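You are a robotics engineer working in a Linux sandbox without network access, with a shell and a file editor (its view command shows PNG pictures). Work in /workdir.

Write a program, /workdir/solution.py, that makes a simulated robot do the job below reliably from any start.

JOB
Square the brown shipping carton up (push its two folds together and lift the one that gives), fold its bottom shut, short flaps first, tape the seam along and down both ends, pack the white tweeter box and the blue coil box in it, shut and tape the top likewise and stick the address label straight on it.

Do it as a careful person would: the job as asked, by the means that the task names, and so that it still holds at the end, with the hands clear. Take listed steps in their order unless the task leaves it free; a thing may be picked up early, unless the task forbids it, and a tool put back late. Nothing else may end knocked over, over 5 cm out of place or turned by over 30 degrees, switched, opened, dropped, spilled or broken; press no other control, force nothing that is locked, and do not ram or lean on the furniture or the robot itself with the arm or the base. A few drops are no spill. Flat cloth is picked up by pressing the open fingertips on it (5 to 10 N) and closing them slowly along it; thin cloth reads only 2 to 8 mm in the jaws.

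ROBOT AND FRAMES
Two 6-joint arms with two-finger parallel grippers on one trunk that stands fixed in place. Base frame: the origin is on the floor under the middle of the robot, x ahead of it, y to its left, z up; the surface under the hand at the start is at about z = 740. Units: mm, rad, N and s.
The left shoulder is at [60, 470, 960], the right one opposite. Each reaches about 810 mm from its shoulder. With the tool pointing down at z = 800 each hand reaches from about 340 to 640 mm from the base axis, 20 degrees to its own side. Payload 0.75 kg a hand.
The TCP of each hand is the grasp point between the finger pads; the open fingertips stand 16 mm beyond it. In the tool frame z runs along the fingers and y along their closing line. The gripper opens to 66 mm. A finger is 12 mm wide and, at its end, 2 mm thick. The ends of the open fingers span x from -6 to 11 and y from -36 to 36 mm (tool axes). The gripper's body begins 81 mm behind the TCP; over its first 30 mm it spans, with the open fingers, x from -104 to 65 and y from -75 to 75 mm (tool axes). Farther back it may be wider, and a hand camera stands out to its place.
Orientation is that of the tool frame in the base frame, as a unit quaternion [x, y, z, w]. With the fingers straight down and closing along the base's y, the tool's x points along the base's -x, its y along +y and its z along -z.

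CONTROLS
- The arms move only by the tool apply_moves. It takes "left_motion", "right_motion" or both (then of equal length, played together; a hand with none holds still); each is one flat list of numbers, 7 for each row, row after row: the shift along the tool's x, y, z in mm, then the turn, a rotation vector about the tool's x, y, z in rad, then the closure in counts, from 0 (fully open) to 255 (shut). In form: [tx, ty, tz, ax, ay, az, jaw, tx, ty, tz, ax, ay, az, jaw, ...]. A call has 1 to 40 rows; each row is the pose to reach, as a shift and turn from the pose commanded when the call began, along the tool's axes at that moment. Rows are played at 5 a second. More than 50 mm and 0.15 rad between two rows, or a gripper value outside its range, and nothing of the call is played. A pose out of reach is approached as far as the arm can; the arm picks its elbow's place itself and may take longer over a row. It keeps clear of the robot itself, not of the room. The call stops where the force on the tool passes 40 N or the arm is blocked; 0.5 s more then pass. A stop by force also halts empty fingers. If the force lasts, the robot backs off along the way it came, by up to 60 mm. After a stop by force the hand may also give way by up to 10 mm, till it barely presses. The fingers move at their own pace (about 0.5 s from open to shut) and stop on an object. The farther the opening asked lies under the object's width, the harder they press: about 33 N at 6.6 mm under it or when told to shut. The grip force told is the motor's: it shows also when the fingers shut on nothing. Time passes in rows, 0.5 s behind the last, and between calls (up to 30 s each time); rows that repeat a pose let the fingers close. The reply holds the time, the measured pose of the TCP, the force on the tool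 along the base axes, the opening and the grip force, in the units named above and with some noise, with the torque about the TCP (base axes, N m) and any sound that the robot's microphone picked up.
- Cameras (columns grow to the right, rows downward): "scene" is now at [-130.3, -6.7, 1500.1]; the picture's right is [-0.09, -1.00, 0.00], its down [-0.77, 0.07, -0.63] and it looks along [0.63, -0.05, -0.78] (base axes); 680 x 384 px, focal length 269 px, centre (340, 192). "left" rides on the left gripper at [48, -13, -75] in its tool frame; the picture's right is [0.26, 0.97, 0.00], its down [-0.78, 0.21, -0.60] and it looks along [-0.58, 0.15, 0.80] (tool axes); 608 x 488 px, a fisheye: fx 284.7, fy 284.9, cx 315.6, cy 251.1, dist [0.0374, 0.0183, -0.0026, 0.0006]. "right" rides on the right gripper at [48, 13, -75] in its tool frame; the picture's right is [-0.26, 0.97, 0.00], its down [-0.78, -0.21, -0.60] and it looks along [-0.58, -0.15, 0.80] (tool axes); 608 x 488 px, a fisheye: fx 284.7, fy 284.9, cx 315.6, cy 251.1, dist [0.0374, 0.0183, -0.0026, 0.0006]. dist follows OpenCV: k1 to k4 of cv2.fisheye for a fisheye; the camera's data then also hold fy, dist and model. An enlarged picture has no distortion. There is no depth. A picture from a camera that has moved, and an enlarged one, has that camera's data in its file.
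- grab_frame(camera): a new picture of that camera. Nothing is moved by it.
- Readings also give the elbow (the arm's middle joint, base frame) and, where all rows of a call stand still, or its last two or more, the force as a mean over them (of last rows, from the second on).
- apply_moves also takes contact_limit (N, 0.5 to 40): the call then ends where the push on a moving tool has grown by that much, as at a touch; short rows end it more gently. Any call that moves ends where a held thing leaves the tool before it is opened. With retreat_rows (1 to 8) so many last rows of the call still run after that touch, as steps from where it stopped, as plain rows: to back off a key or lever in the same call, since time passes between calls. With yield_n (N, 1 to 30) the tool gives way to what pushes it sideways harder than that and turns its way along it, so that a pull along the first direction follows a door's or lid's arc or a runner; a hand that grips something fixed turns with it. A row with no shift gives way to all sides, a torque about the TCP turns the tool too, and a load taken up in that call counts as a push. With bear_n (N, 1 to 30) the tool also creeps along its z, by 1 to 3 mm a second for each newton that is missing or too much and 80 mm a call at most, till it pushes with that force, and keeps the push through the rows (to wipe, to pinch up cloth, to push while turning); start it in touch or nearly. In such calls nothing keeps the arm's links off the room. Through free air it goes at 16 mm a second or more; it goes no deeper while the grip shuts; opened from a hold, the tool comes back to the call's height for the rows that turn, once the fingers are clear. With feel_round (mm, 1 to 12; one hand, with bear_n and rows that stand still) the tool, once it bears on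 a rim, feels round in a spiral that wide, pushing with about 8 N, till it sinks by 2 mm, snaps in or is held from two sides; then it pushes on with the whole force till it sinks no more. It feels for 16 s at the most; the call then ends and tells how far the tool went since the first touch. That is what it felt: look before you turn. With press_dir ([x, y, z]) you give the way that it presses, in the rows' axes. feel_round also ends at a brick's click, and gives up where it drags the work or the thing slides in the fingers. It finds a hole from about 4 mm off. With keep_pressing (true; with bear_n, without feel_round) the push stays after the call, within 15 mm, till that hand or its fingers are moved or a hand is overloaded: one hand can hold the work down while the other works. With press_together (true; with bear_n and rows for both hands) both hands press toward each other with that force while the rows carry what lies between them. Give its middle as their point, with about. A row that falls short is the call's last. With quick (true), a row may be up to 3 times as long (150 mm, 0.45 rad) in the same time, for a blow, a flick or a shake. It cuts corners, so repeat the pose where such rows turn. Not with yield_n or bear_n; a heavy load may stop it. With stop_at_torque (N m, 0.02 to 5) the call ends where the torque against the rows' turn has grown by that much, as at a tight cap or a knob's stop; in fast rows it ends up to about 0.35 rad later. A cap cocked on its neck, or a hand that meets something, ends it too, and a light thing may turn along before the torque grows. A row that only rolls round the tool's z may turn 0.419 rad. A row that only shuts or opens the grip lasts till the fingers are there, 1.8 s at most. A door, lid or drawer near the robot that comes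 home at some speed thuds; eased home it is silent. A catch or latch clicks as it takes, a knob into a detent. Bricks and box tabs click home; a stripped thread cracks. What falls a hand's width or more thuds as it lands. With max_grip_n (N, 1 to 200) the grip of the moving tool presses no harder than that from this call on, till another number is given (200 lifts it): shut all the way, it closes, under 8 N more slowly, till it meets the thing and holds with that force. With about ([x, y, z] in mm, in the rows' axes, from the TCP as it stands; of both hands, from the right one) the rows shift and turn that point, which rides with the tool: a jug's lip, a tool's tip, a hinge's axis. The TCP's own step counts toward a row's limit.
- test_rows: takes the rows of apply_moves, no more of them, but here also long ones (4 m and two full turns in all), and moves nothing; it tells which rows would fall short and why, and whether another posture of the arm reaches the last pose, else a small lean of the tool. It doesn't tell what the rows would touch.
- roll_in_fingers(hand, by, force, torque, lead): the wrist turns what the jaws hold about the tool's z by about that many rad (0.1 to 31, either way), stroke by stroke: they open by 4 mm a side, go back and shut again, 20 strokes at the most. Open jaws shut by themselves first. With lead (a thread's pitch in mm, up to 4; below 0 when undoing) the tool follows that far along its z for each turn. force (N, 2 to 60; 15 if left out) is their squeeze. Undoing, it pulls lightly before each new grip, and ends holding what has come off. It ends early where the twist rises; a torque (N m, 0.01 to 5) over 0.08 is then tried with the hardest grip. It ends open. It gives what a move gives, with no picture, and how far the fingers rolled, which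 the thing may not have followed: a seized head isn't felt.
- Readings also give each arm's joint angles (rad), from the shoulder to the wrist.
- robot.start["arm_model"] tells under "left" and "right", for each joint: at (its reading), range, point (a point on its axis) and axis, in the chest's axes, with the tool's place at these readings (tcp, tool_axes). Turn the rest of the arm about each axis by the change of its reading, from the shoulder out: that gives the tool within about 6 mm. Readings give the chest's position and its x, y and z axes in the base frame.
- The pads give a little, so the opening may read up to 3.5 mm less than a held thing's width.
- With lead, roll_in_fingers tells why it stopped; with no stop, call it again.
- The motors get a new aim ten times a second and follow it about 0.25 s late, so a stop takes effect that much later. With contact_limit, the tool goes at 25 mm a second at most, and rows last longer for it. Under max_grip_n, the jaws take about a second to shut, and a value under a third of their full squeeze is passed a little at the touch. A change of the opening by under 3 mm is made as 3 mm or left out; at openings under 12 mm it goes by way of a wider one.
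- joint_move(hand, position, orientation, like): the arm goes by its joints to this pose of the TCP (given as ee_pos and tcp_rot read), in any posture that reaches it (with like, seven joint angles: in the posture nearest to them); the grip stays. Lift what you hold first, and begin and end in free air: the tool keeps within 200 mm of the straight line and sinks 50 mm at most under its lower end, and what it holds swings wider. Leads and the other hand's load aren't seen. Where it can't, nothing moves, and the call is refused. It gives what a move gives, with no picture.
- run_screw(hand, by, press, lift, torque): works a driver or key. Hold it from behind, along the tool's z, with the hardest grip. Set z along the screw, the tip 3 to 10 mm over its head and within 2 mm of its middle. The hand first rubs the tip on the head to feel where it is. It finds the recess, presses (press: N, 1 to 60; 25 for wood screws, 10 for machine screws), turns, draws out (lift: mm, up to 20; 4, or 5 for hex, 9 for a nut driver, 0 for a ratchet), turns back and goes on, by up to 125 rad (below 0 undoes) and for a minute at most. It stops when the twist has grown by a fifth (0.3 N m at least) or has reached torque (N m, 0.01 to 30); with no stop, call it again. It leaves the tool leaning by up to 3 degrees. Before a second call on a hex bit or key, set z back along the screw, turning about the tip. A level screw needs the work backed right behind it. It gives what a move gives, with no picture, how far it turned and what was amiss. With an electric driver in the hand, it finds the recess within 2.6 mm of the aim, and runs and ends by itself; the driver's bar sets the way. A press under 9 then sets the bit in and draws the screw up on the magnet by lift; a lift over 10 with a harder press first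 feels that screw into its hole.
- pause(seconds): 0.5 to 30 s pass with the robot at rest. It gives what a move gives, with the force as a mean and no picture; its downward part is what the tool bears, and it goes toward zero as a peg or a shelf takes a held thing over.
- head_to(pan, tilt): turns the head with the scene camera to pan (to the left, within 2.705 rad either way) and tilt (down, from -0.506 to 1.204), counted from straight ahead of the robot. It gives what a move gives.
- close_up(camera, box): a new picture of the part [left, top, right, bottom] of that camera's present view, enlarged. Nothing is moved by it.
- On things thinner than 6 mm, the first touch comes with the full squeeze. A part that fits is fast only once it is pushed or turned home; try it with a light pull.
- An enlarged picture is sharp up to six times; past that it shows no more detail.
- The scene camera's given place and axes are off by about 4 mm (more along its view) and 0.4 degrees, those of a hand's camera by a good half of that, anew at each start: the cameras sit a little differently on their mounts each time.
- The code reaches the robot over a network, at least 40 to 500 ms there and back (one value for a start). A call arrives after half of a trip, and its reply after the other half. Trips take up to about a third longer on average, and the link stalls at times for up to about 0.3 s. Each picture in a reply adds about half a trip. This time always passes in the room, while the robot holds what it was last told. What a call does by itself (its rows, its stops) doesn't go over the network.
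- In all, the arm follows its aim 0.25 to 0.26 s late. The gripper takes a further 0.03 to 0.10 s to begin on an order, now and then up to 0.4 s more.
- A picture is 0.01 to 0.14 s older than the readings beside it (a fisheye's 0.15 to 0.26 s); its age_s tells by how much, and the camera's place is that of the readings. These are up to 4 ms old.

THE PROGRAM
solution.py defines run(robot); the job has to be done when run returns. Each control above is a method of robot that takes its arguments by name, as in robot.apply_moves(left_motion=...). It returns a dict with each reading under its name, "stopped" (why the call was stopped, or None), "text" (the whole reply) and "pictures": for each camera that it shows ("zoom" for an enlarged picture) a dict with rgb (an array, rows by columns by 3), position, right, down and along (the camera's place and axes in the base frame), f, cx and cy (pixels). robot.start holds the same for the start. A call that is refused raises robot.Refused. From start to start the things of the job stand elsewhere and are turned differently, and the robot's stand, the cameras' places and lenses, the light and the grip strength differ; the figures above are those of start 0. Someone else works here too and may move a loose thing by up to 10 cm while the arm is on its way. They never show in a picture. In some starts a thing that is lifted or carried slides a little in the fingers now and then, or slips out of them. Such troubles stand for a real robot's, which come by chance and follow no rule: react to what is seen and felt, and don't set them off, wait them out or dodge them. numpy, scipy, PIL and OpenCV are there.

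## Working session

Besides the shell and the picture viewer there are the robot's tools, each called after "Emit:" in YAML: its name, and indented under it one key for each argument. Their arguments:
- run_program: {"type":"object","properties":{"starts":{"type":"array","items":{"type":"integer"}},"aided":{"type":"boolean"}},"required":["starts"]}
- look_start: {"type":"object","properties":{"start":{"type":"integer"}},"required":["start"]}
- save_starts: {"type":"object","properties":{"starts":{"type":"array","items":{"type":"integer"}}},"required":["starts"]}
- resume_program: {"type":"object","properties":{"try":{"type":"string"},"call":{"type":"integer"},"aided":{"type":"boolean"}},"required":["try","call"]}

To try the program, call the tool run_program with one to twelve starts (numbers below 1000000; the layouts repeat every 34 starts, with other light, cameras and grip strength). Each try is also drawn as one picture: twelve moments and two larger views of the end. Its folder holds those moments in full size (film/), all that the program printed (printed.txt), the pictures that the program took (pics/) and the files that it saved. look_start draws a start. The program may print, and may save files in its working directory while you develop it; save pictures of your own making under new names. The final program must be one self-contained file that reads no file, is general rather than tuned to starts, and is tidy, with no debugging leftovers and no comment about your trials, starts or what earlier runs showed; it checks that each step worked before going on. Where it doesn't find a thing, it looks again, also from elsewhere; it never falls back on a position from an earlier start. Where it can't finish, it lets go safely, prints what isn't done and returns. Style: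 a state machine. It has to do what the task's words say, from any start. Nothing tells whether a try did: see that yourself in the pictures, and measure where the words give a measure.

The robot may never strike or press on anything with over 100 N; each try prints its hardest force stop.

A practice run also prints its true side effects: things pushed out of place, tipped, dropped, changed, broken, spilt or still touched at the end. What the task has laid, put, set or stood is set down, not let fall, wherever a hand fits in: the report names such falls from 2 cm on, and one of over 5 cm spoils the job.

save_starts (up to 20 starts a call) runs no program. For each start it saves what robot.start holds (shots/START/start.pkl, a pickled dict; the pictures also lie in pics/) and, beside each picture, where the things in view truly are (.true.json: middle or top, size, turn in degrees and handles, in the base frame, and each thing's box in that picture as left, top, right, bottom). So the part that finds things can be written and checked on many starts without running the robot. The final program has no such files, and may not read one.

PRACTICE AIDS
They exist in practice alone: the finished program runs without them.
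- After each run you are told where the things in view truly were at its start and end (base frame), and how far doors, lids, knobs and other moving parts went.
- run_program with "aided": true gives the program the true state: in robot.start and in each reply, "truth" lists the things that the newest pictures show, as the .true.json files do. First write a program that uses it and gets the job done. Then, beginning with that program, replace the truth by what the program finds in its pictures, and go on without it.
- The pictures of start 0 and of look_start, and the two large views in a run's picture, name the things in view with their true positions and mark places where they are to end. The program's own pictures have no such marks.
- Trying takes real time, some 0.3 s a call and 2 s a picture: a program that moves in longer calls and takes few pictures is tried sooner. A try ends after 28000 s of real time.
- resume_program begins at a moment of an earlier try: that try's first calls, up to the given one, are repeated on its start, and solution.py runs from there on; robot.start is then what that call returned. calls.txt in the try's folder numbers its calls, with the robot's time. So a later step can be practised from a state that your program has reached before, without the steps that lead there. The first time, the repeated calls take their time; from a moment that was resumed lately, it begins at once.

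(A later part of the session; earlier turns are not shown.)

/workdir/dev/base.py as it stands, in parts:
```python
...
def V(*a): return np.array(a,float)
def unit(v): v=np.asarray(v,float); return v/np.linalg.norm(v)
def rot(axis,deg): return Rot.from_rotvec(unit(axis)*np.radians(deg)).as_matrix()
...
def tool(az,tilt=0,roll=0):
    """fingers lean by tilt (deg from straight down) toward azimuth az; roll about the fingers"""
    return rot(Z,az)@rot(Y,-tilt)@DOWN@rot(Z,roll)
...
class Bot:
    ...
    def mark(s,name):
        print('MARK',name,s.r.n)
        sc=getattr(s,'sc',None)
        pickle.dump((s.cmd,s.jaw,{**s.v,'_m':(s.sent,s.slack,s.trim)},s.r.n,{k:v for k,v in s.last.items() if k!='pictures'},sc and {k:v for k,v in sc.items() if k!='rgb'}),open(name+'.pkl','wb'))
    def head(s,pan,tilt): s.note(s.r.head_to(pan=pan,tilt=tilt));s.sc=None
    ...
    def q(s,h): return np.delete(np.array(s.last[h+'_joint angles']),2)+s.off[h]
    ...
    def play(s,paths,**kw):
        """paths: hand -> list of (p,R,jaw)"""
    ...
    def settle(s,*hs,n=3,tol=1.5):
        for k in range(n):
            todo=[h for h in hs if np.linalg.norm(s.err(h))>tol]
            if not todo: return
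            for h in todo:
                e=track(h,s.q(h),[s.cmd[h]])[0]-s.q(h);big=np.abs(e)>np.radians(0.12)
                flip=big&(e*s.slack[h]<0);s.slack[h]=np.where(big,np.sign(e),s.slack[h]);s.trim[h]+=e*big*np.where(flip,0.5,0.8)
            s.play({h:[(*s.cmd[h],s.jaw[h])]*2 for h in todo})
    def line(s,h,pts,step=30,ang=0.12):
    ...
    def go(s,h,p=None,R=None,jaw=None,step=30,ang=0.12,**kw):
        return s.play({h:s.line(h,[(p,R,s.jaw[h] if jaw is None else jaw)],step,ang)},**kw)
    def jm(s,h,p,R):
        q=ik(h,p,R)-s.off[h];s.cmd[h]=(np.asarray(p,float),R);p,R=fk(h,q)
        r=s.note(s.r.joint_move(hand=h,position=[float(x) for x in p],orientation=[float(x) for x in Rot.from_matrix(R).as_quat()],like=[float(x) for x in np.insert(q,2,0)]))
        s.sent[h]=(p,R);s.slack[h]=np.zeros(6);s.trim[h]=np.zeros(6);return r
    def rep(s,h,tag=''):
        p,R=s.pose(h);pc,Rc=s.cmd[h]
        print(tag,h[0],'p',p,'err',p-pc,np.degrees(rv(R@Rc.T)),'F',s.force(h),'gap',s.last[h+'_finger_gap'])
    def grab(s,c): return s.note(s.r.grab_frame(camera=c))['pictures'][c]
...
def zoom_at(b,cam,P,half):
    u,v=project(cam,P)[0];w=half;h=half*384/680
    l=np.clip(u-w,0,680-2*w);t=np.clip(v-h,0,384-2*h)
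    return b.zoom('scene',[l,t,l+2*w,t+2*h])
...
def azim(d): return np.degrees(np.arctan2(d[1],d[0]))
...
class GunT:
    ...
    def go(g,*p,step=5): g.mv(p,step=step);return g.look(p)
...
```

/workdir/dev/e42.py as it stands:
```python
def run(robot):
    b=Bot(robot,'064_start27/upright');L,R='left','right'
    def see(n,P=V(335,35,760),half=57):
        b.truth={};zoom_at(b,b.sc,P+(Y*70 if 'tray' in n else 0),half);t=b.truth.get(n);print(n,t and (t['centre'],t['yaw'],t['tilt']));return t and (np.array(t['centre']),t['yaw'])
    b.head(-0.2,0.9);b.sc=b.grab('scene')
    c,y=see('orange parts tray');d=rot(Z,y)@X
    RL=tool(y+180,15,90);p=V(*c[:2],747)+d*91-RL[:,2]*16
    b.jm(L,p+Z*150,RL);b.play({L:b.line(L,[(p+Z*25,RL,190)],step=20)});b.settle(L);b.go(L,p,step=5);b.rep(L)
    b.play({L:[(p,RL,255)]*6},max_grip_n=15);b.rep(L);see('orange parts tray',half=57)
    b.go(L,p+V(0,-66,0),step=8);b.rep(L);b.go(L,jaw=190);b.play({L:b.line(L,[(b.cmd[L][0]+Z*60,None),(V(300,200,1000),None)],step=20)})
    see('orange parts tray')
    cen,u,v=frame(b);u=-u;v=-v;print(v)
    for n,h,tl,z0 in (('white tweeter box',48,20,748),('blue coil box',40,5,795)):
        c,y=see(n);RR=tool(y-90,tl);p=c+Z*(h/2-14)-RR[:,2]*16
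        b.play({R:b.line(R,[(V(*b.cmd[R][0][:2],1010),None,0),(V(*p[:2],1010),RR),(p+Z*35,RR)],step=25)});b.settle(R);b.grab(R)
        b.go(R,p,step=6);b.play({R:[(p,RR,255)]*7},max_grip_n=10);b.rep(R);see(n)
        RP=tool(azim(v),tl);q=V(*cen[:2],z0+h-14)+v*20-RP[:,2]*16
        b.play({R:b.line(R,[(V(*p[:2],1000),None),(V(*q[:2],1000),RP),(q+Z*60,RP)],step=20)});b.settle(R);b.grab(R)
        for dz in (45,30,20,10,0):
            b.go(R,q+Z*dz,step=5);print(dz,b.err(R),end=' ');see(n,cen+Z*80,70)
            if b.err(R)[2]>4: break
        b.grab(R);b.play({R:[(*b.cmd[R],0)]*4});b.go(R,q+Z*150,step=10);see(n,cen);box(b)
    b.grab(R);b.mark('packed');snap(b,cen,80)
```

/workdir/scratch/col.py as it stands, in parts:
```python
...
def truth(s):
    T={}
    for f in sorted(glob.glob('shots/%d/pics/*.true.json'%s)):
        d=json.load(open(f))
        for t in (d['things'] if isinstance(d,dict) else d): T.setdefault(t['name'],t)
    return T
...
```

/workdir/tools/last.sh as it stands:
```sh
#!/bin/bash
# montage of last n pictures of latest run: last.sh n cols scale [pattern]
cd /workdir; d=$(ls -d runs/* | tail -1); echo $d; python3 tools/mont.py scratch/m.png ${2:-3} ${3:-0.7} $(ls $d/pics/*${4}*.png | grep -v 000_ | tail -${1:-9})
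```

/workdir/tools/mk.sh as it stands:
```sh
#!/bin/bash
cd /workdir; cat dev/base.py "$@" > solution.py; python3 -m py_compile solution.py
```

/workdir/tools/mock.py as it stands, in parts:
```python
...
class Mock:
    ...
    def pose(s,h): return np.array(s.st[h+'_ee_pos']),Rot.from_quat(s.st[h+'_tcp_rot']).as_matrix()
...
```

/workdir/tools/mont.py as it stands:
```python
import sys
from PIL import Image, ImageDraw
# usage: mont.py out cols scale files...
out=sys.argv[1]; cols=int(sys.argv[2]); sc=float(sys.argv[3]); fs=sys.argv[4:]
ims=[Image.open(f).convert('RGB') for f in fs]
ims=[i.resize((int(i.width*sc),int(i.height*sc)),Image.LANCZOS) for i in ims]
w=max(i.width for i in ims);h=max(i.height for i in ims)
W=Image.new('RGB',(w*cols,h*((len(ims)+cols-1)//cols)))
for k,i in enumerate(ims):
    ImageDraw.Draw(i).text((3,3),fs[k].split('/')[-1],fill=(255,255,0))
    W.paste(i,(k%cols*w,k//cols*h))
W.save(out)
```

Emit:
resume_program:
  try: "064_start27"
  call: 311
  aided: true

```text
start 27: the program crashed; ended at 843 s after 3 calls; force stops 0; side effects: none; picture: runs/071_start27/film.png
truly, at the start (base frame, mm): brown shipping carton middle [383.0, -249.0, 742.0], turned -73.0 degrees; white tweeter box middle [339.0, 22.0, 769.0], turned 93.0 degrees; brown shipping carton inside top [340.0, -262.0, 818.0], turned -73.0 degrees; blue coil box middle [330.0, 111.0, 765.0], turned 97.0 degrees; address label middle [507.0, 14.0, 815.0], turned -123.0 degrees; orange parts tray middle [335.0, 66.0, 746.0], turned 95.0 degrees; label feeder middle [529.0, -1.0, 777.0], turned -123.0 degrees; brown shipping carton back wall middle [427.0, -392.0, 751.0], turned to 178.0 degrees (shut 90.0, open 0.0); brown shipping carton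 back top flap middle [512.0, -365.0, 751.0], turned to 0.0 degrees (shut 90.0, open 0.0); brown shipping carton back bottom flap middle [343.0, -418.0, 751.0], turned to 0.0 degrees (shut 90.0, open 0.0); brown shipping carton left top flap middle [453.0, -190.0, 748.0], turned to 0.0 degrees (shut 90.0, open 0.0); brown shipping carton left wall middle [372.0, -215.0, 748.0], turned to 2.0 degrees (shut 90.0, open 0.0); brown shipping carton front top flap middle [467.0, -222.0, 742.0], turned to 0.0 degrees (shut 90.0, open 0.0); brown shipping carton front bottom flap middle [298.0, -275.0, 742.0], turned to 0.0 degrees (shut 90.0, open 0.0); red tape gun middle [460.0, -595.0, 769.0], turned 10.0 degrees; brown shipping carton left bottom flap middle [291.0, -241.0, 748.0], turned to 0.0 degrees (shut 90.0, open 0.0)
truly, at the end (base frame, mm): brown shipping carton middle [249.0, -241.0, 792.0], turned 86.0 degrees; white tweeter box middle [335.0, 41.0, 769.0], turned 77.0 degrees; brown shipping carton inside top [325.0, -247.0, 748.0], turned 86.0 degrees; blue coil box middle [330.0, 111.0, 765.0], turned 97.0 degrees; address label middle [507.0, 14.0, 815.0], turned -123.0 degrees; brown shipping carton back top flap middle [403.0, -247.0, 881.0], turned to -0.4 degrees (shut 90.0, open 0.0); brown shipping carton right top flap middle [334.0, -133.0, 877.0], turned to 1.3 degrees (shut 90.0, open 0.0); brown shipping carton left top flap middle [317.0, -356.0, 877.0], turned to -1.0 degrees (shut 90.0, open 0.0); brown shipping carton front top flap middle [249.0, -241.0, 881.0], turned to 0.9 degrees (shut 90.0, open 0.0); brown shipping carton back wall middle [403.0, -247.0, 792.0], turned to 92.4 degrees (shut 90.0, open 0.0); brown shipping carton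 right wall middle [334.0, -132.0, 792.0], turned to 87.6 degrees (shut 90.0, open 0.0); brown shipping carton left wall middle [317.0, -355.0, 792.0], turned to 87.6 degrees (shut 90.0, open 0.0); brown shipping carton back bottom flap middle [364.0, -244.0, 742.0], turned to 90.3 degrees (shut 90.0, open 0.0); brown shipping carton right bottom flap middle [333.0, -170.0, 748.0], turned to 94.1 degrees (shut 90.0, open 0.0); brown shipping carton left bottom flap middle [319.0, -317.0, 746.0], turned to 90.0 degrees (shut 90.0, open 0.0); brown shipping carton front bottom flap middle [287.0, -244.0, 742.0], turned to 90.1 degrees (shut 90.0, open 0.0)
truly, parts that move: brown shipping carton back wall turns from 90 (shut) to 0 (open) degrees: 178 at the start, 92.4 to 178 on the way, 92.4 at the end; brown shipping carton back top flap turns from 90 (shut) to 0 (open) degrees: 0 at the start, -0.4 to 0 on the way, -0.4 at the end; brown shipping carton back bottom flap turns from 90 (shut) to 0 (open) degrees: 0 at the start, 0 to 90.3 on the way, 90.3 at the end; brown shipping carton left top flap turns from 90 (shut) to 0 (open) degrees: 0 at the start, -1 to 0 on the way, -1 at the end; brown shipping carton left wall turns from 90 (shut) to 0 (open) degrees: 2 at the start, 2 to 87.6 on the way, 87.6 at the end; brown shipping carton front top flap turns from 90 (shut) to 0 (open) degrees: 0 at the start, 0 to 0.9 on the way, 0.9 at the end; brown shipping carton front bottom flap turns from 90 (shut) to 0 (open) degrees: 0 at the start, 0 to 90.1 on the way, 90.1 at the end; brown shipping carton left bottom flap turns from 90 (shut) to 0 (open) degrees: 0 at the start, 0 to 90 on the way, 90 at the end
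orange parts tray None
Traceback (most recent call last):
  File "solution.py", line 282, in run
    c,y=see('orange parts tray');d=rot(Z,y)@X
    ^^^
TypeError: cannot unpack non-iterable NoneType object
```

```bash
cd /workdir; python3 - <<'EOF'
s=open('dev/e42.py').read()
s=s.replace("c,y=see('orange parts tray');","c,y=V(335,67,746),95;")
s=s.replace("RR=tool(y-90,tl);p=c+Z*(h/2-14)","RR=tool(y-90,tl);p=c+Z*(h/2-20)").replace("z0+h-14","z0+h-20")
s=s.replace("[(V(*b.cmd[R][0][:2],1010),None,0),(V(*p[:2],1010),RR),(p+Z*35,RR)]","[(V(*b.cmd[R][0][:2],980),None,0),(V(*q0[:2],980),RR),(V(*p[:2],900),RR),(p+Z*40,RR)]").replace("        b.play({R:b.line(R,[(V(*b.cmd","        q0=p*0.6+b.cmd[R][0]*0.4;b.play({R:b.line(R,[(V(*b.cmd")
s=s.replace("[(V(*p[:2],1000),None),(V(*q[:2],1000),RP)","[(V(*p[:2],900),None),(V(*q0[:2],975),None),(V(*q[:2],975),RP)")
s=s.replace("('blue coil box',40,5,795)","('blue coil box',40,15,795)")
open('dev/e42.py','w').write(s)
EOF
tools/mk.sh dev/e42.py; cat dev/e42.py | tail -12
```

```text
    cen,u,v=frame(b);u=-u;v=-v;print(v)
    for n,h,tl,z0 in (('white tweeter box',48,20,748),('blue coil box',40,15,795)):
        c,y=see(n);RR=tool(y-90,tl);p=c+Z*(h/2-20)-RR[:,2]*16
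        q0=p*0.6+b.cmd[R][0]*0.4;b.play({R:b.line(R,[(V(*b.cmd[R][0][:2],980),None,0),(V(*q0[:2],980),RR),(V(*p[:2],900),RR),(p+Z*40,RR)],step=25)});b.settle(R);b.grab(R)
        b.go(R,p,step=6);b.play({R:[(p,RR,255)]*7},max_grip_n=10);b.rep(R);see(n)
        RP=tool(azim(v),tl);q=V(*cen[:2],z0+h-20)+v*20-RP[:,2]*16
        b.play({R:b.line(R,[(V(*p[:2],900),None),(V(*q0[:2],975),None),(V(*q[:2],975),RP),(q+Z*60,RP)],step=20)});b.settle(R);b.grab(R)
        for dz in (45,30,20,10,0):
            b.go(R,q+Z*dz,step=5);print(dz,b.err(R),end=' ');see(n,cen+Z*80,70)
            if b.err(R)[2]>4: break
        b.grab(R);b.play({R:[(*b.cmd[R],0)]*4});b.go(R,q+Z*150,step=10);see(n,cen);box(b)
    b.grab(R);b.mark('packed');snap(b,cen,80)
```

Emit:
resume_program:
  try: "064_start27"
  call: 311
  aided: true

```text
start 27: the program ran to its end; ended at 926 s after 66 calls; force stops 0; side effects: ship tray was pushed out of place; picture: runs/072_start27/film.png
truly, at the start (base frame, mm): brown shipping carton middle [383.0, -249.0, 742.0], turned -73.0 degrees; white tweeter box middle [339.0, 22.0, 769.0], turned 93.0 degrees; brown shipping carton inside top [340.0, -262.0, 818.0], turned -73.0 degrees; blue coil box middle [330.0, 111.0, 765.0], turned 97.0 degrees; address label middle [507.0, 14.0, 815.0], turned -123.0 degrees; orange parts tray middle [335.0, 66.0, 746.0], turned 95.0 degrees; label feeder middle [529.0, -1.0, 777.0], turned -123.0 degrees; brown shipping carton back wall middle [427.0, -392.0, 751.0], turned to 178.0 degrees (shut 90.0, open 0.0); brown shipping carton back top flap middle [512.0, -365.0, 751.0], turned to 0.0 degrees (shut 90.0, open 0.0); brown shipping carton back bottom flap middle [343.0, -418.0,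 751.0], turned to 0.0 degrees (shut 90.0, open 0.0); brown shipping carton left top flap middle [453.0, -190.0, 748.0], turned to 0.0 degrees (shut 90.0, open 0.0); brown shipping carton left wall middle [372.0, -215.0, 748.0], turned to 2.0 degrees (shut 90.0, open 0.0); brown shipping carton front top flap middle [467.0, -222.0, 742.0], turned to 0.0 degrees (shut 90.0, open 0.0); brown shipping carton front bottom flap middle [298.0, -275.0, 742.0], turned to 0.0 degrees (shut 90.0, open 0.0); red tape gun middle [460.0, -595.0, 769.0], turned 10.0 degrees; brown shipping carton left bottom flap middle [291.0, -241.0, 748.0], turned to 0.0 degrees (shut 90.0, open 0.0)
truly, at the end (base frame, mm): brown shipping carton middle [247.0, -241.0, 792.0], turned 86.0 degrees; white tweeter box middle [345.0, -245.0, 768.0], turned 86.0 degrees; blue coil box middle [346.0, -243.0, 812.0], turned 86.0 degrees; address label middle [507.0, 14.0, 815.0], turned -123.0 degrees; brown shipping carton back top flap middle [401.0, -245.0, 881.0], turned to -0.5 degrees (shut 90.0, open 0.0); brown shipping carton front top flap middle [246.0, -241.0, 881.0], turned to -0.4 degrees (shut 90.0, open 0.0); brown shipping carton left top flap middle [316.0, -356.0, 877.0], turned to -1.0 degrees (shut 90.0, open 0.0); brown shipping carton right top flap middle [331.0, -133.0, 877.0], turned to 1.3 degrees (shut 90.0, open 0.0); brown shipping carton back wall middle [400.0, -245.0, 792.0], turned to 92.4 degrees (shut 90.0, open 0.0); brown shipping carton left wall middle [316.0, -355.0, 792.0], turned to 87.6 degrees (shut 90.0, open 0.0); brown shipping carton right wall middle [331.0, -132.0, 792.0], turned to 87.6 degrees (shut 90.0, open 0.0); brown shipping carton back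 bottom flap middle [362.0, -243.0, 742.0], turned to 90.1 degrees (shut 90.0, open 0.0); brown shipping carton right bottom flap middle [330.0, -170.0, 748.0], turned to 94.0 degrees (shut 90.0, open 0.0); brown shipping carton front bottom flap middle [285.0, -244.0, 742.0], turned to 90.1 degrees (shut 90.0, open 0.0); brown shipping carton left bottom flap middle [317.0, -317.0, 746.0], turned to 89.8 degrees (shut 90.0, open 0.0); orange parts tray middle [336.0, 1.0, 746.0], turned 95.0 degrees
truly, parts that move: brown shipping carton back wall turns from 90 (shut) to 0 (open) degrees: 178 at the start, 92.4 to 178 on the way, 92.4 at the end; brown shipping carton back top flap turns from 90 (shut) to 0 (open) degrees: 0 at the start, -0.7 to 0 on the way, -0.5 at the end; brown shipping carton back bottom flap turns from 90 (shut) to 0 (open) degrees: 0 at the start, 0 to 90.3 on the way, 90.1 at the end; brown shipping carton left top flap turns from 90 (shut) to 0 (open) degrees: 0 at the start, -1 to 0 on the way, -1 at the end; brown shipping carton left wall turns from 90 (shut) to 0 (open) degrees: 2 at the start, 2 to 87.6 on the way, 87.6 at the end; brown shipping carton front top flap turns from 90 (shut) to 0 (open) degrees: 0 at the start, -0.4 to 0.9 on the way, -0.4 at the end; brown shipping carton front bottom flap turns from 90 (shut) to 0 (open) degrees: 0 at the start, 0 to 90.1 on the way, 90.1 at the end; brown shipping carton left bottom flap turns from 90 (shut) to 0 (open) degrees: 0 at the start, 0 to 90 on the way, 89.8 at the end
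 l p [328.6 159.4 765.9] err [ 1.9 -2.4  3.5] [-0.4 -0.6 -0.1] F [-0.2 -0.1  5.7] gap 16.3
 l p [328.6 159.5 765.3] err [ 1.8 -2.3  2.8] [-0.5 -0.7 -0.1] F [0.5 1.9 8.5] gap 4.1
orange parts tray ([335.0, 63.0, 746.0], 95.0, 0)
 l p [329.3  97.  765.7] err [2.6 1.2 3.2] [-0.3 -0.5  0.1] F [-9.7 16.7  5.7] gap 4.2
orange parts tray None
BOX  [ 326. -244.  792.] yaw 86.0 tilt 90 th [87.6] bb=90 fb=90 lb=90 rb=94 
[ 1.  -0.1 -0. ]
white tweeter box ([335.0, -23.0, 769.0], 77.0, 0)
 r p [330.1 -22.8 785.6] err [ 0.5 -1.  -2.4] [-0.1 -0.2 -0.1] F [2.3 3.6 5.8] gap 55.3
white tweeter box ([335.0, -23.0, 769.0], 77.0, 0)
45 [ 0.4 -0.9 -0.3] white tweeter box ([345.0, -246.0, 818.0], 86.0, 0)
30 [ 0.6 -0.8  0.2] white tweeter box ([345.0, -246.0, 803.0], 86.0, 0)
20 [-0.3 -1.1 -0.8] white tweeter box ([345.0, -245.0, 793.0], 86.0, 0)
10 [ 0.1 -0.3 -0.3] white tweeter box ([345.0, -245.0, 782.0], 86.0, 0)
0 [0.7 0.1 1.7] white tweeter box ([346.0, -245.0, 775.0], 86.0, 0)
white tweeter box ([345.0, -245.0, 768.0], 86.0, 0)
BOX  [ 323.5 -243.   792. ] yaw 86.0 tilt 90 th [87.6] bb=90 fb=90 lb=90 rb=94 
blue coil box ([331.0, 46.0, 765.0], 97.0, 0)
 r p [326.4  43.5 776.9] err [-0.5 -2.  -3.5] [-0.4 -0.2 -0.1] F [ -5.3 -13.3   4.5] gap 49.3
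blue coil box ([331.0, 46.0, 765.0], 97.0, 0)
45 [0.8 1.4 0.1] blue coil box ([346.0, -243.0, 863.0], 86.0, 1)
30 [1.6 1.  0.8] blue coil box ([347.0, -244.0, 848.0], 86.0, 0)
20 [1.7 1.6 0.4] blue coil box ([347.0, -244.0, 838.0], 86.0, 1)
10 [1.7 1.5 0.6] blue coil box ([347.0, -244.0, 828.0], 86.0, 1)
0 [1.5 1.2 0.7] blue coil box ([347.0, -244.0, 818.0], 86.0, 0)
blue coil box ([346.0, -243.0, 812.0], 86.0, 0)
BOX  [ 323.5 -243.   792. ] yaw 86.0 tilt 90 th [87.6] bb=90 fb=90 lb=90 rb=94 
MARK packed 376
SNAP  bb=90 fb=90 lb=90 lw=88 rb=94 rw=88 th=88 C ([247, -241, 792], 86, 90) I None
```

```bash
cd /workdir
cat > dev/e44.py <<'EOF'
def run(robot):
    b=Bot(robot);L,R='left','right'
    b.jm(L,V(330,300,1050),tool(-20,10));b.head(0,0.85);c=b.grab('scene');zoom_at(b,c,V(507,14,800),57)
    print({k:v for k,v in b.truth.items() if 'label' in k})
    f=V(529,-1,777);d=unit(V(507-529,15,0));print(azim(d))
    for p,Rr in ((V(420,70,900),tool(-33,40,0)),(V(470,-60,860),tool(-40,50,90)),(V(420,130,850),tool(-45,70,180))):
        b.jm(L,p+Z*100,Rr);b.go(L,p);b.settle(L);b.grab(L)
EOF
tools/mk.sh dev/e44.py; python3 tools/mock.py 27 | tail -3; python3 - <<'EOF'
import json
for s in range(34):
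    T={}
    for c in ('scene','left','right'):
        for t in json.load(open(f'/workdir/shots/{s}/pics/000_{c}.true.json'))['things']: T[t['name']]=t
    g=lambda n:(lambda t:'%4d %4d %4d'%(*t['centre'][:2],t['yaw']) if t else '   -    -    -')(T.get(n))
    print('%2d'%s,'C',g('brown shipping carton'),'|T',g('orange parts tray'),'|W',g('white tweeter box'),'|L',g('address label'),'|F',g('label feeder'),'|G',g('red tape gun'))
EOF
```

```text
{'address label': {'name': 'address label', 'centre': [507.0, 14.0, 815.0], 'size': [76.0, 114.0, 0.0], 'yaw': -123.0, 'tilt': 0, 'foot_top_z': [814.0, 816.0], 'box': [211, 206, 331, 303]}, 'label feeder': {'name': 'label feeder', 'centre': [529.0, -1.0, 777.0], 'size': [120.0, 118.0, 75.0], 'yaw': -123.0, 'tilt': 0, 'foot_top_z': [740.0, 815.0], 'box': [186, 181, 322, 317]}}
145.71312302279105
WARN l min [ 42.  14. 130. 176.  34.   1.] max [ 42.  28. 130. 177.  48.   3.] step 5 
 0 C  392 -290  -74 |T  378  -32   88 |W  376  -77   86 |L  518   11  -98 |F  544    8  -98 |G  435 -660    0
 1 C  382 -320   16 |T  329  -41  -75 |W  317    2  -77 |L  487   66  -92 |F  513   65  -92 |G  479 -657    0
 2 C    -    -    - |T  454   45   77 |W  444    1   75 |L  606  -27 -103 |F    -    -    - |G    -    -    -
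 3 C  409 -287  -69 |T  326   -3 -101 |W  334   41 -103 |L  473   86  -89 |F  499   86  -89 |G  399 -646    6
 4 C  342 -371  -65 |T  313  -37   79 |W  304  -81   77 |L  461  -99  -80 |F  487  -94  -80 |G  345 -723    5
 5 C  470 -226  -53 |T  435   58  -86 |W  432  103  -88 |L  584   92 -118 |F  607   79 -118 |G  583 -654   -2
 6 C  436 -279  -93 |T  404   14  -94 |W  407   59  -96 |L  547   42  -82 |F  573   45  -82 |G    -    -    -
 7 C  397 -307  -58 |T  347   -1  103 |W  357  -45  101 |L  509   70 -110 |F  534   61 -110 |G    -    -    -
 8 C    -    -    - |T  348   -3  171 |W  393  -10  169 |L  513   36  -88 |F  539   36  -88 |G    -    -    -
 9 C    -    -    - |T  350   42   70 |W  335    0   68 |L  515   49 -105 |F  540   43 -105 |G  417 -622   10
10 C  432 -266 -114 |T  366  -11   97 |W  372  -56   95 |L  508   36 -100 |F  533   31 -100 |G    -    -    -
11 C    -    -    - |T  380  -88 -168 |W  424  -78 -170 |L  556  -23  -85 |F    -    -    - |G    -    -    -
12 C    -    -    - |T  328   17   90 |W  329  -28   88 |L  465   41  -83 |F  491   44  -83 |G  369 -682   19
13 C  377 -223  -97 |T  326   27  -91 |W  327   72  -93 |L  490   -5  -83 |F  516   -2  -83 |G    -    -    -
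14 C  406 -313  -94 |T  336    6 -165 |W  380   17 -167 |L  508  -14 -101 |F  533  -19 -101 |G    -    -    -
15 C    -    -    - |T  329  -20   98 |W  335  -65   96 |L  498   46  -63 |F  521   58  -63 |G    -    -    -
16 C  443 -236  -79 |T  334   35  -74 |W  322   79  -76 |L  494   20 -110 |F  518   10 -110 |G    -    -    -
17 C  438 -282  -84 |T  335  -29  -98 |W  341   16 -100 |L  499   25  -90 |F  525   25  -90 |G  430 -655    5
18 C  402 -367  -74 |T  310  -45  -90 |W  310    0  -92 |L  462    3  -88 |F  488    4  -88 |G  411 -706   14
19 C    -    -    - |T    -    -    - |W  385   25  -92 |L  549  -25  -90 |F    -    -    - |G  480 -705    5
20 C  411 -316 -105 |T  364  -18    3 |W  319  -20    1 |L  512  -11  -90 |F  538  -11  -90 |G  420 -656   -9
21 C  373 -295  -66 |T  347   -4  100 |W  354  -48   98 |L  510   22  -74 |F  535   29  -74 |G  446 -665   15
22 C  430 -237  -70 |T  340   62 -176 |W  385   66 -178 |L  510   32  -93 |F  536   31  -93 |G    -    -    -
23 C  374 -306  -80 |T  345  -62    3 |W  300  -64    1 |L  527   36  -88 |F  553   37  -88 |G  483 -671   10
24 C    -    -    - |T  409  -13 -103 |W  420   30 -105 |L  568    2  -77 |F  593    8  -77 |G    -    -    -
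25 C  420 -355  -90 |T  311 -106   90 |W  311 -151   88 |L  499  -25  -90 |F  525  -25  -90 |G  430 -705    5
26 C  393 -358 -110 |T  351  -54  -73 |W  338  -11  -75 |L  519    7  -86 |F  545    9  -86 |G  482 -689   -1
27 C  383 -249  -73 |T  335   66   95 |W  339   22   93 |L  507   14 -123 |F  529   -1 -123 |G  460 -595   10
28 C  389 -291  -93 |T  352   46  -96 |W  357   91  -98 |L  502   72  -73 |F  527   80  -73 |G    -    -    -
29 C  458 -292  -96 |T  370  -65  -91 |W  371  -20  -93 |L  510    5  -82 |F  536    8  -82 |G  455 -667   -7
30 C  412 -318  -91 |T  339  -65  -23 |W  298  -47  -25 |L  517   -3  -99 |F  543   -8  -99 |G    -    -    -
31 C    -    -    - |T  388  -33  -96 |W  393   12  -98 |L  530  -18  -98 |F  556  -21  -98 |G  470 -708   15
32 C  411 -246  -82 |T  358   23  180 |W  403   23  178 |L  515  -22 -104 |F  541  -29 -104 |G  409 -647   -2
33 C    -    -    - |T  357   69 -180 |W  402   69  178 |L  507  -16  -91 |F  533  -16  -91 |G  430 -702    5
```

Emit:
run_program:
  starts: [27]
  aided: true

```text
start 27: the program ran to its end; ended at 22 s after 17 calls; force stops 0; side effects: none; picture: runs/073_start27/film.png
truly, at the start (base frame, mm): brown shipping carton middle [383.0, -249.0, 742.0], turned -73.0 degrees; white tweeter box middle [339.0, 22.0, 769.0], turned 93.0 degrees; brown shipping carton inside top [340.0, -262.0, 818.0], turned -73.0 degrees; blue coil box middle [330.0, 111.0, 765.0], turned 97.0 degrees; address label middle [507.0, 14.0, 815.0], turned -123.0 degrees; orange parts tray middle [335.0, 66.0, 746.0], turned 95.0 degrees; label feeder middle [529.0, -1.0, 777.0], turned -123.0 degrees; brown shipping carton back wall middle [427.0, -392.0, 751.0], turned to 178.0 degrees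 (shut 90.0, open 0.0); brown shipping carton back top flap middle [512.0, -365.0, 751.0], turned to 0.0 degrees (shut 90.0, open 0.0); brown shipping carton back bottom flap middle [343.0, -418.0, 751.0], turned to 0.0 degrees (shut 90.0, open 0.0); brown shipping carton left top flap middle [453.0, -190.0, 748.0], turned to 0.0 degrees (shut 90.0, open 0.0); brown shipping carton left wall middle [372.0, -215.0, 748.0], turned to 2.0 degrees (shut 90.0, open 0.0); brown shipping carton front top flap middle [467.0, -222.0, 742.0], turned to 0.0 degrees (shut 90.0, open 0.0); brown shipping carton front bottom flap middle [298.0, -275.0, 742.0], turned to 0.0 degrees (shut 90.0, open 0.0); red tape gun middle [460.0, -595.0, 769.0], turned 10.0 degrees; brown shipping carton left bottom flap middle [291.0, -241.0, 748.0], turned to 0.0 degrees (shut 90.0, open 0.0)
truly, at the end (base frame, mm): white tweeter box middle [339.0, 22.0, 769.0], turned 93.0 degrees; brown shipping carton inside top [340.0, -262.0, 818.0], turned -73.0 degrees; blue coil box middle [330.0, 111.0, 765.0], turned 97.0 degrees; address label middle [507.0, 14.0, 815.0], turned -123.0 degrees; orange parts tray middle [335.0, 66.0, 746.0], turned 95.0 degrees; label feeder middle [529.0, -1.0, 777.0], turned -123.0 degrees; brown shipping carton back wall middle [427.0, -392.0, 751.0], turned to 178.0 degrees (shut 90.0, open 0.0); brown shipping carton back top flap middle [512.0, -365.0, 751.0], turned to 0.0 degrees (shut 90.0, open 0.0); brown shipping carton back bottom flap middle [343.0, -418.0, 751.0], turned to 0.0 degrees (shut 90.0, open 0.0); brown shipping carton left wall middle [372.0, -215.0, 748.0], turned to 2.0 degrees (shut 90.0, open 0.0); brown shipping carton front top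 flap middle [467.0, -222.0, 742.0], turned to 0.0 degrees (shut 90.0, open 0.0); brown shipping carton front bottom flap middle [298.0, -275.0, 742.0], turned to 0.0 degrees (shut 90.0, open 0.0); red tape gun middle [460.0, -595.0, 769.0], turned 10.0 degrees; brown shipping carton left top flap middle [453.0, -190.0, 748.0], turned to 0.0 degrees (shut 90.0, open 0.0); brown shipping carton left bottom flap middle [291.0, -241.0, 748.0], turned to 0.0 degrees (shut 90.0, open 0.0); red grille cloth middle [736.0, 57.0, 761.0], its own corners [[753.0, 146.0, 741.0], [817.0, 49.0, 741.0], [637.0, 3.0, 741.0], [668.0, 51.0, 777.0]], 23% lying open
truly, parts that move: brown shipping carton back wall turns from 90 (shut) to 0 (open) degrees: 178 at the start, 178 to 178 on the way, 178 at the end; brown shipping carton back top flap turns from 90 (shut) to 0 (open) degrees: 0 at the start, 0 to 0 on the way, 0 at the end; brown shipping carton back bottom flap turns from 90 (shut) to 0 (open) degrees: 0 at the start, 0 to 0 on the way, 0 at the end; brown shipping carton left top flap turns from 90 (shut) to 0 (open) degrees: 0 at the start, 0 to 0 on the way, 0 at the end; brown shipping carton left wall turns from 90 (shut) to 0 (open) degrees: 2 at the start, 2 to 2 on the way, 2 at the end; brown shipping carton front top flap turns from 90 (shut) to 0 (open) degrees: 0 at the start, 0 to 0 on the way, 0 at the end; brown shipping carton front bottom flap turns from 90 (shut) to 0 (open) degrees: 0 at the start, 0 to 0 on the way, 0 at the end; brown shipping carton left bottom flap turns from 90 (shut) to 0 (open) degrees: 0 at the start, 0 to 0 on the way, 0 at the end
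{'address label': {'name': 'address label', 'centre': [507.0, 14.0, 815.0], 'size': [76.0, 114.0, 0.0], 'yaw': -123.0, 'tilt': 0, 'foot_top_z': [814.0, 816.0]}, 'label feeder': {'name': 'label feeder', 'centre': [529.0, -1.0, 777.0], 'size': [120.0, 118.0, 75.0], 'yaw': -123.0, 'tilt': 0, 'foot_top_z': [740.0, 815.0]}}
145.71312302279105
WARN l min [ 42.  14. 130. 176.  34.   1.] max [ 42.  28. 130. 177.  48.   3.] step 5
```

```bash
cd /workdir; tools/last.sh 4 2 1.2
```

```text
runs/073_start27
```

View /workdir/scratch/m.png

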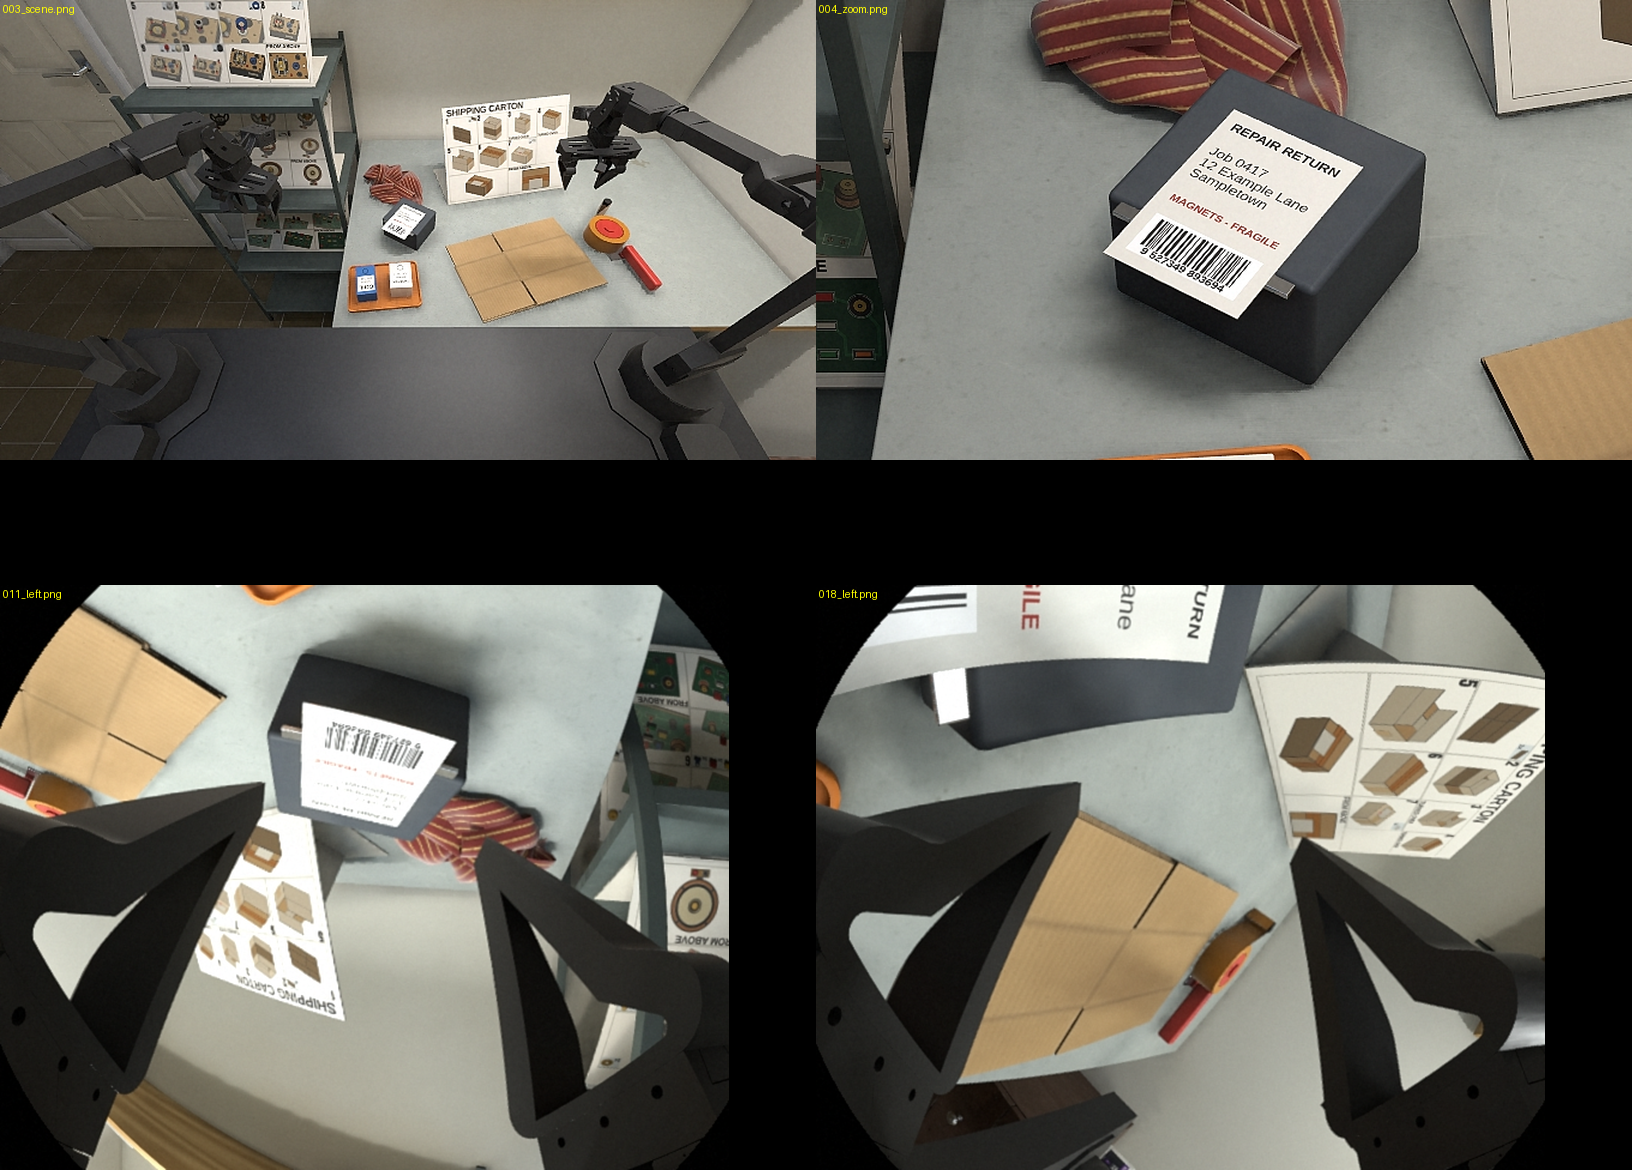

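```bash
cd /workdir; cat > dev/e45.py <<'EOF'
def run(robot):
    b=Bot(robot);L,R='left','right'
    b.jm(R,V(330,-600,1100),tool(-20,10));b.jm(L,V(330,300,1050),tool(-20,10));b.head(0,0.85);c=b.grab('scene');zoom_at(b,c,V(690,-240,830),60)
    def look(tag,P=None):
        b.truth={};zoom_at(b,c,b.pose(L)[0] if P is None else P,57);t=b.truth.get('address label');print(tag,t and {k:v for k,v in t.items() if k!='name'},b.pose(L)[0],b.last['left_finger_gap'])
    lc=V(507,14,815);az=-33;d=rot(Z,az)@X;Rr=tool(az,62,90)
    p=lc-d*(57-16)-Rr[:,2]*16
    b.jm(L,p-d*45+Z*130,Rr);b.play({L:b.line(L,[(p-d*40+Z*25,Rr,170)],step=20)});b.settle(L);b.grab(L)
    b.go(L,p,step=6);b.settle(L);b.grab(L);look('at')
    b.play({L:[(p,Rr,255)]*6},max_grip_n=10);look('shut');b.grab(L)
    b.go(L,p-d*5+Z*20,step=4);look('up20');b.rep(L)
    b.go(L,p-d*10+Z*60,step=6);look('up60');b.rep(L)
    b.go(L,p-d*30+Z*140,step=10);look('up140');b.grab(L);b.mark('label')
EOF
tools/mk.sh dev/e45.py; python3 tools/mock.py 27 | tail -1
```

```text
mock ok, calls 27
```

Emit:
run_program:
  starts: [27]
  aided: true

```text
start 27: the program ran to its end; ended at 26 s after 24 calls; force stops 1, the hardest at 40 N; side effects: none; picture: runs/074_start27/film.png
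truly, at the start (base frame, mm): brown shipping carton middle [383.0, -249.0, 742.0], turned -73.0 degrees; white tweeter box middle [339.0, 22.0, 769.0], turned 93.0 degrees; brown shipping carton inside top [340.0, -262.0, 818.0], turned -73.0 degrees; blue coil box middle [330.0, 111.0, 765.0], turned 97.0 degrees; address label middle [507.0, 14.0, 815.0], turned -123.0 degrees; orange parts tray middle [335.0, 66.0, 746.0], turned 95.0 degrees; label feeder middle [529.0, -1.0, 777.0], turned -123.0 degrees; brown shipping carton back wall middle [427.0, -392.0, 751.0], turned to 178.0 degrees (shut 90.0, open 0.0); brown shipping carton back top flap middle [512.0, -365.0, 751.0], turned to 0.0 degrees (shut 90.0, open 0.0); brown shipping carton back bottom flap middle [343.0, -418.0, 751.0], turned to 0.0 degrees (shut 90.0, open 0.0); brown shipping carton left top flap middle [453.0, -190.0, 748.0], turned to 0.0 degrees (shut 90.0, open 0.0); brown shipping carton left wall middle [372.0, -215.0, 748.0], turned to 2.0 degrees (shut 90.0, open 0.0); brown shipping carton front top flap middle [467.0, -222.0, 742.0], turned to 0.0 degrees (shut 90.0, open 0.0); brown shipping carton front bottom flap middle [298.0, -275.0, 742.0], turned to 0.0 degrees (shut 90.0, open 0.0); red tape gun middle [460.0, -595.0, 769.0], turned 10.0 degrees; brown shipping carton left bottom flap middle [291.0, -241.0, 748.0], turned to 0.0 degrees (shut 90.0, open 0.0)
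truly, at the end (base frame, mm): brown shipping carton middle [383.0, -249.0, 742.0], turned -73.0 degrees; white tweeter box middle [339.0, 22.0, 769.0], turned 93.0 degrees; brown shipping carton inside top [340.0, -262.0, 818.0], turned -73.0 degrees; blue coil box middle [330.0, 111.0, 765.0], turned 97.0 degrees; address label middle [510.0, 10.0, 815.0], turned -123.0 degrees; label feeder middle [532.0, -4.0, 777.0], turned -123.0 degrees; orange parts tray middle [335.0, 66.0, 746.0], turned 95.0 degrees; brown shipping carton left top flap middle [453.0, -190.0, 748.0], turned to 0.0 degrees (shut 90.0, open 0.0); red tape gun middle [460.0, -595.0, 769.0], turned 10.0 degrees; brown shipping carton left wall middle [372.0, -215.0, 748.0], turned to 2.0 degrees (shut 90.0, open 0.0); brown shipping carton front top flap middle [467.0, -222.0, 742.0], turned to 0.0 degrees (shut 90.0, open 0.0); red grille cloth middle [736.0, 57.0, 761.0], its own corners [[753.0, 146.0, 741.0], [817.0, 49.0, 741.0], [637.0, 3.0, 741.0], [668.0, 51.0, 777.0]], 23% lying open; brown shipping carton back bottom flap middle [343.0, -418.0, 751.0], turned to 0.0 degrees (shut 90.0, open 0.0); brown shipping carton left bottom flap middle [291.0, -241.0, 748.0], turned to 0.0 degrees (shut 90.0, open 0.0); brown shipping carton back wall middle [427.0, -392.0, 751.0], turned to 178.0 degrees (shut 90.0, open 0.0); brown shipping carton front bottom flap middle [298.0, -275.0, 742.0], turned to 0.0 degrees (shut 90.0, open 0.0)
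truly, parts that move: brown shipping carton back wall turns from 90 (shut) to 0 (open) degrees: 178 at the start, 178 to 178 on the way, 178 at the end; brown shipping carton back top flap turns from 90 (shut) to 0 (open) degrees: 0 at the start, 0 to 0 on the way, 0 at the end; brown shipping carton back bottom flap turns from 90 (shut) to 0 (open) degrees: 0 at the start, 0 to 0 on the way, 0 at the end; brown shipping carton left top flap turns from 90 (shut) to 0 (open) degrees: 0 at the start, 0 to 0 on the way, 0 at the end; brown shipping carton left wall turns from 90 (shut) to 0 (open) degrees: 2 at the start, 2 to 2 on the way, 2 at the end; brown shipping carton front top flap turns from 90 (shut) to 0 (open) degrees: 0 at the start, 0 to 0 on the way, 0 at the end; brown shipping carton front bottom flap turns from 90 (shut) to 0 (open) degrees: 0 at the start, 0 to 0 on the way, 0 at the end; brown shipping carton left bottom flap turns from 90 (shut) to 0 (open) degrees: 0 at the start, 0 to 0 on the way, 0 at the end
STOP stopped in row 8 (left hand): the force on the tool passed its limit at 40 N (the readings
at {'centre': [509.0, 11.0, 815.0], 'size': [76.0, 114.0, 0.0], 'yaw': -122.0, 'tilt': 0, 'foot_top_z': [814.0, 816.0]} [453.8  46.4 831.5] 21.4
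shut {'centre': [510.0, 10.0, 815.0], 'size': [76.0, 114.0, 0.0], 'yaw': -123.0, 'tilt': 0, 'foot_top_z': [814.0, 816.0]} [462.5  42.8 839.6] 0.0
up20 {'centre': [510.0, 10.0, 815.0], 'size': [76.0, 114.0, 0.0], 'yaw': -123.0, 'tilt': 0, 'foot_top_z': [814.0, 816.0]} [458.3  45.9 857.2] 0.0
 l p [458.3  45.9 857.2] err [ 1.7 -0.9 14.7] [-1.2 -0.7  0.1] F [  9.6 -11.7  -9.9] gap 0.0
up60 {'centre': [510.0, 10.0, 815.0], 'size': [76.0, 114.0, 0.0], 'yaw': -123.0, 'tilt': 0, 'foot_top_z': [814.0, 816.0]} [453.6  49.  896.3] 0.0
 l p [453.6  49.  896.3] err [ 1.2 -0.4 13.8] [-1.1 -0.7  0.1] F [ 10.  -11.9  -9.5] gap 0.0
up140 {'centre': [510.0, 10.0, 815.0], 'size': [76.0, 114.0, 0.0], 'yaw': -123.0, 'tilt': 0, 'foot_top_z': [814.0, 816.0]} [435.4  62.2 976.7] 0.0
MARK label 24
```

```bash
cd /workdir; ls runs/074_start27/pics | grep png; python3 tools/mont.py scratch/m.png 3 0.9 $(ls runs/074_start27/pics/*.png | grep -v 000_ | sed -n '2,7p')
```

```text
000_left.png
000_right.png
000_scene.png
004_scene.png
005_zoom.png
012_left.png
015_left.png
016_zoom.png
018_zoom.png
019_left.png
021_zoom.png
024_zoom.png
026_zoom.png
027_left.png
```

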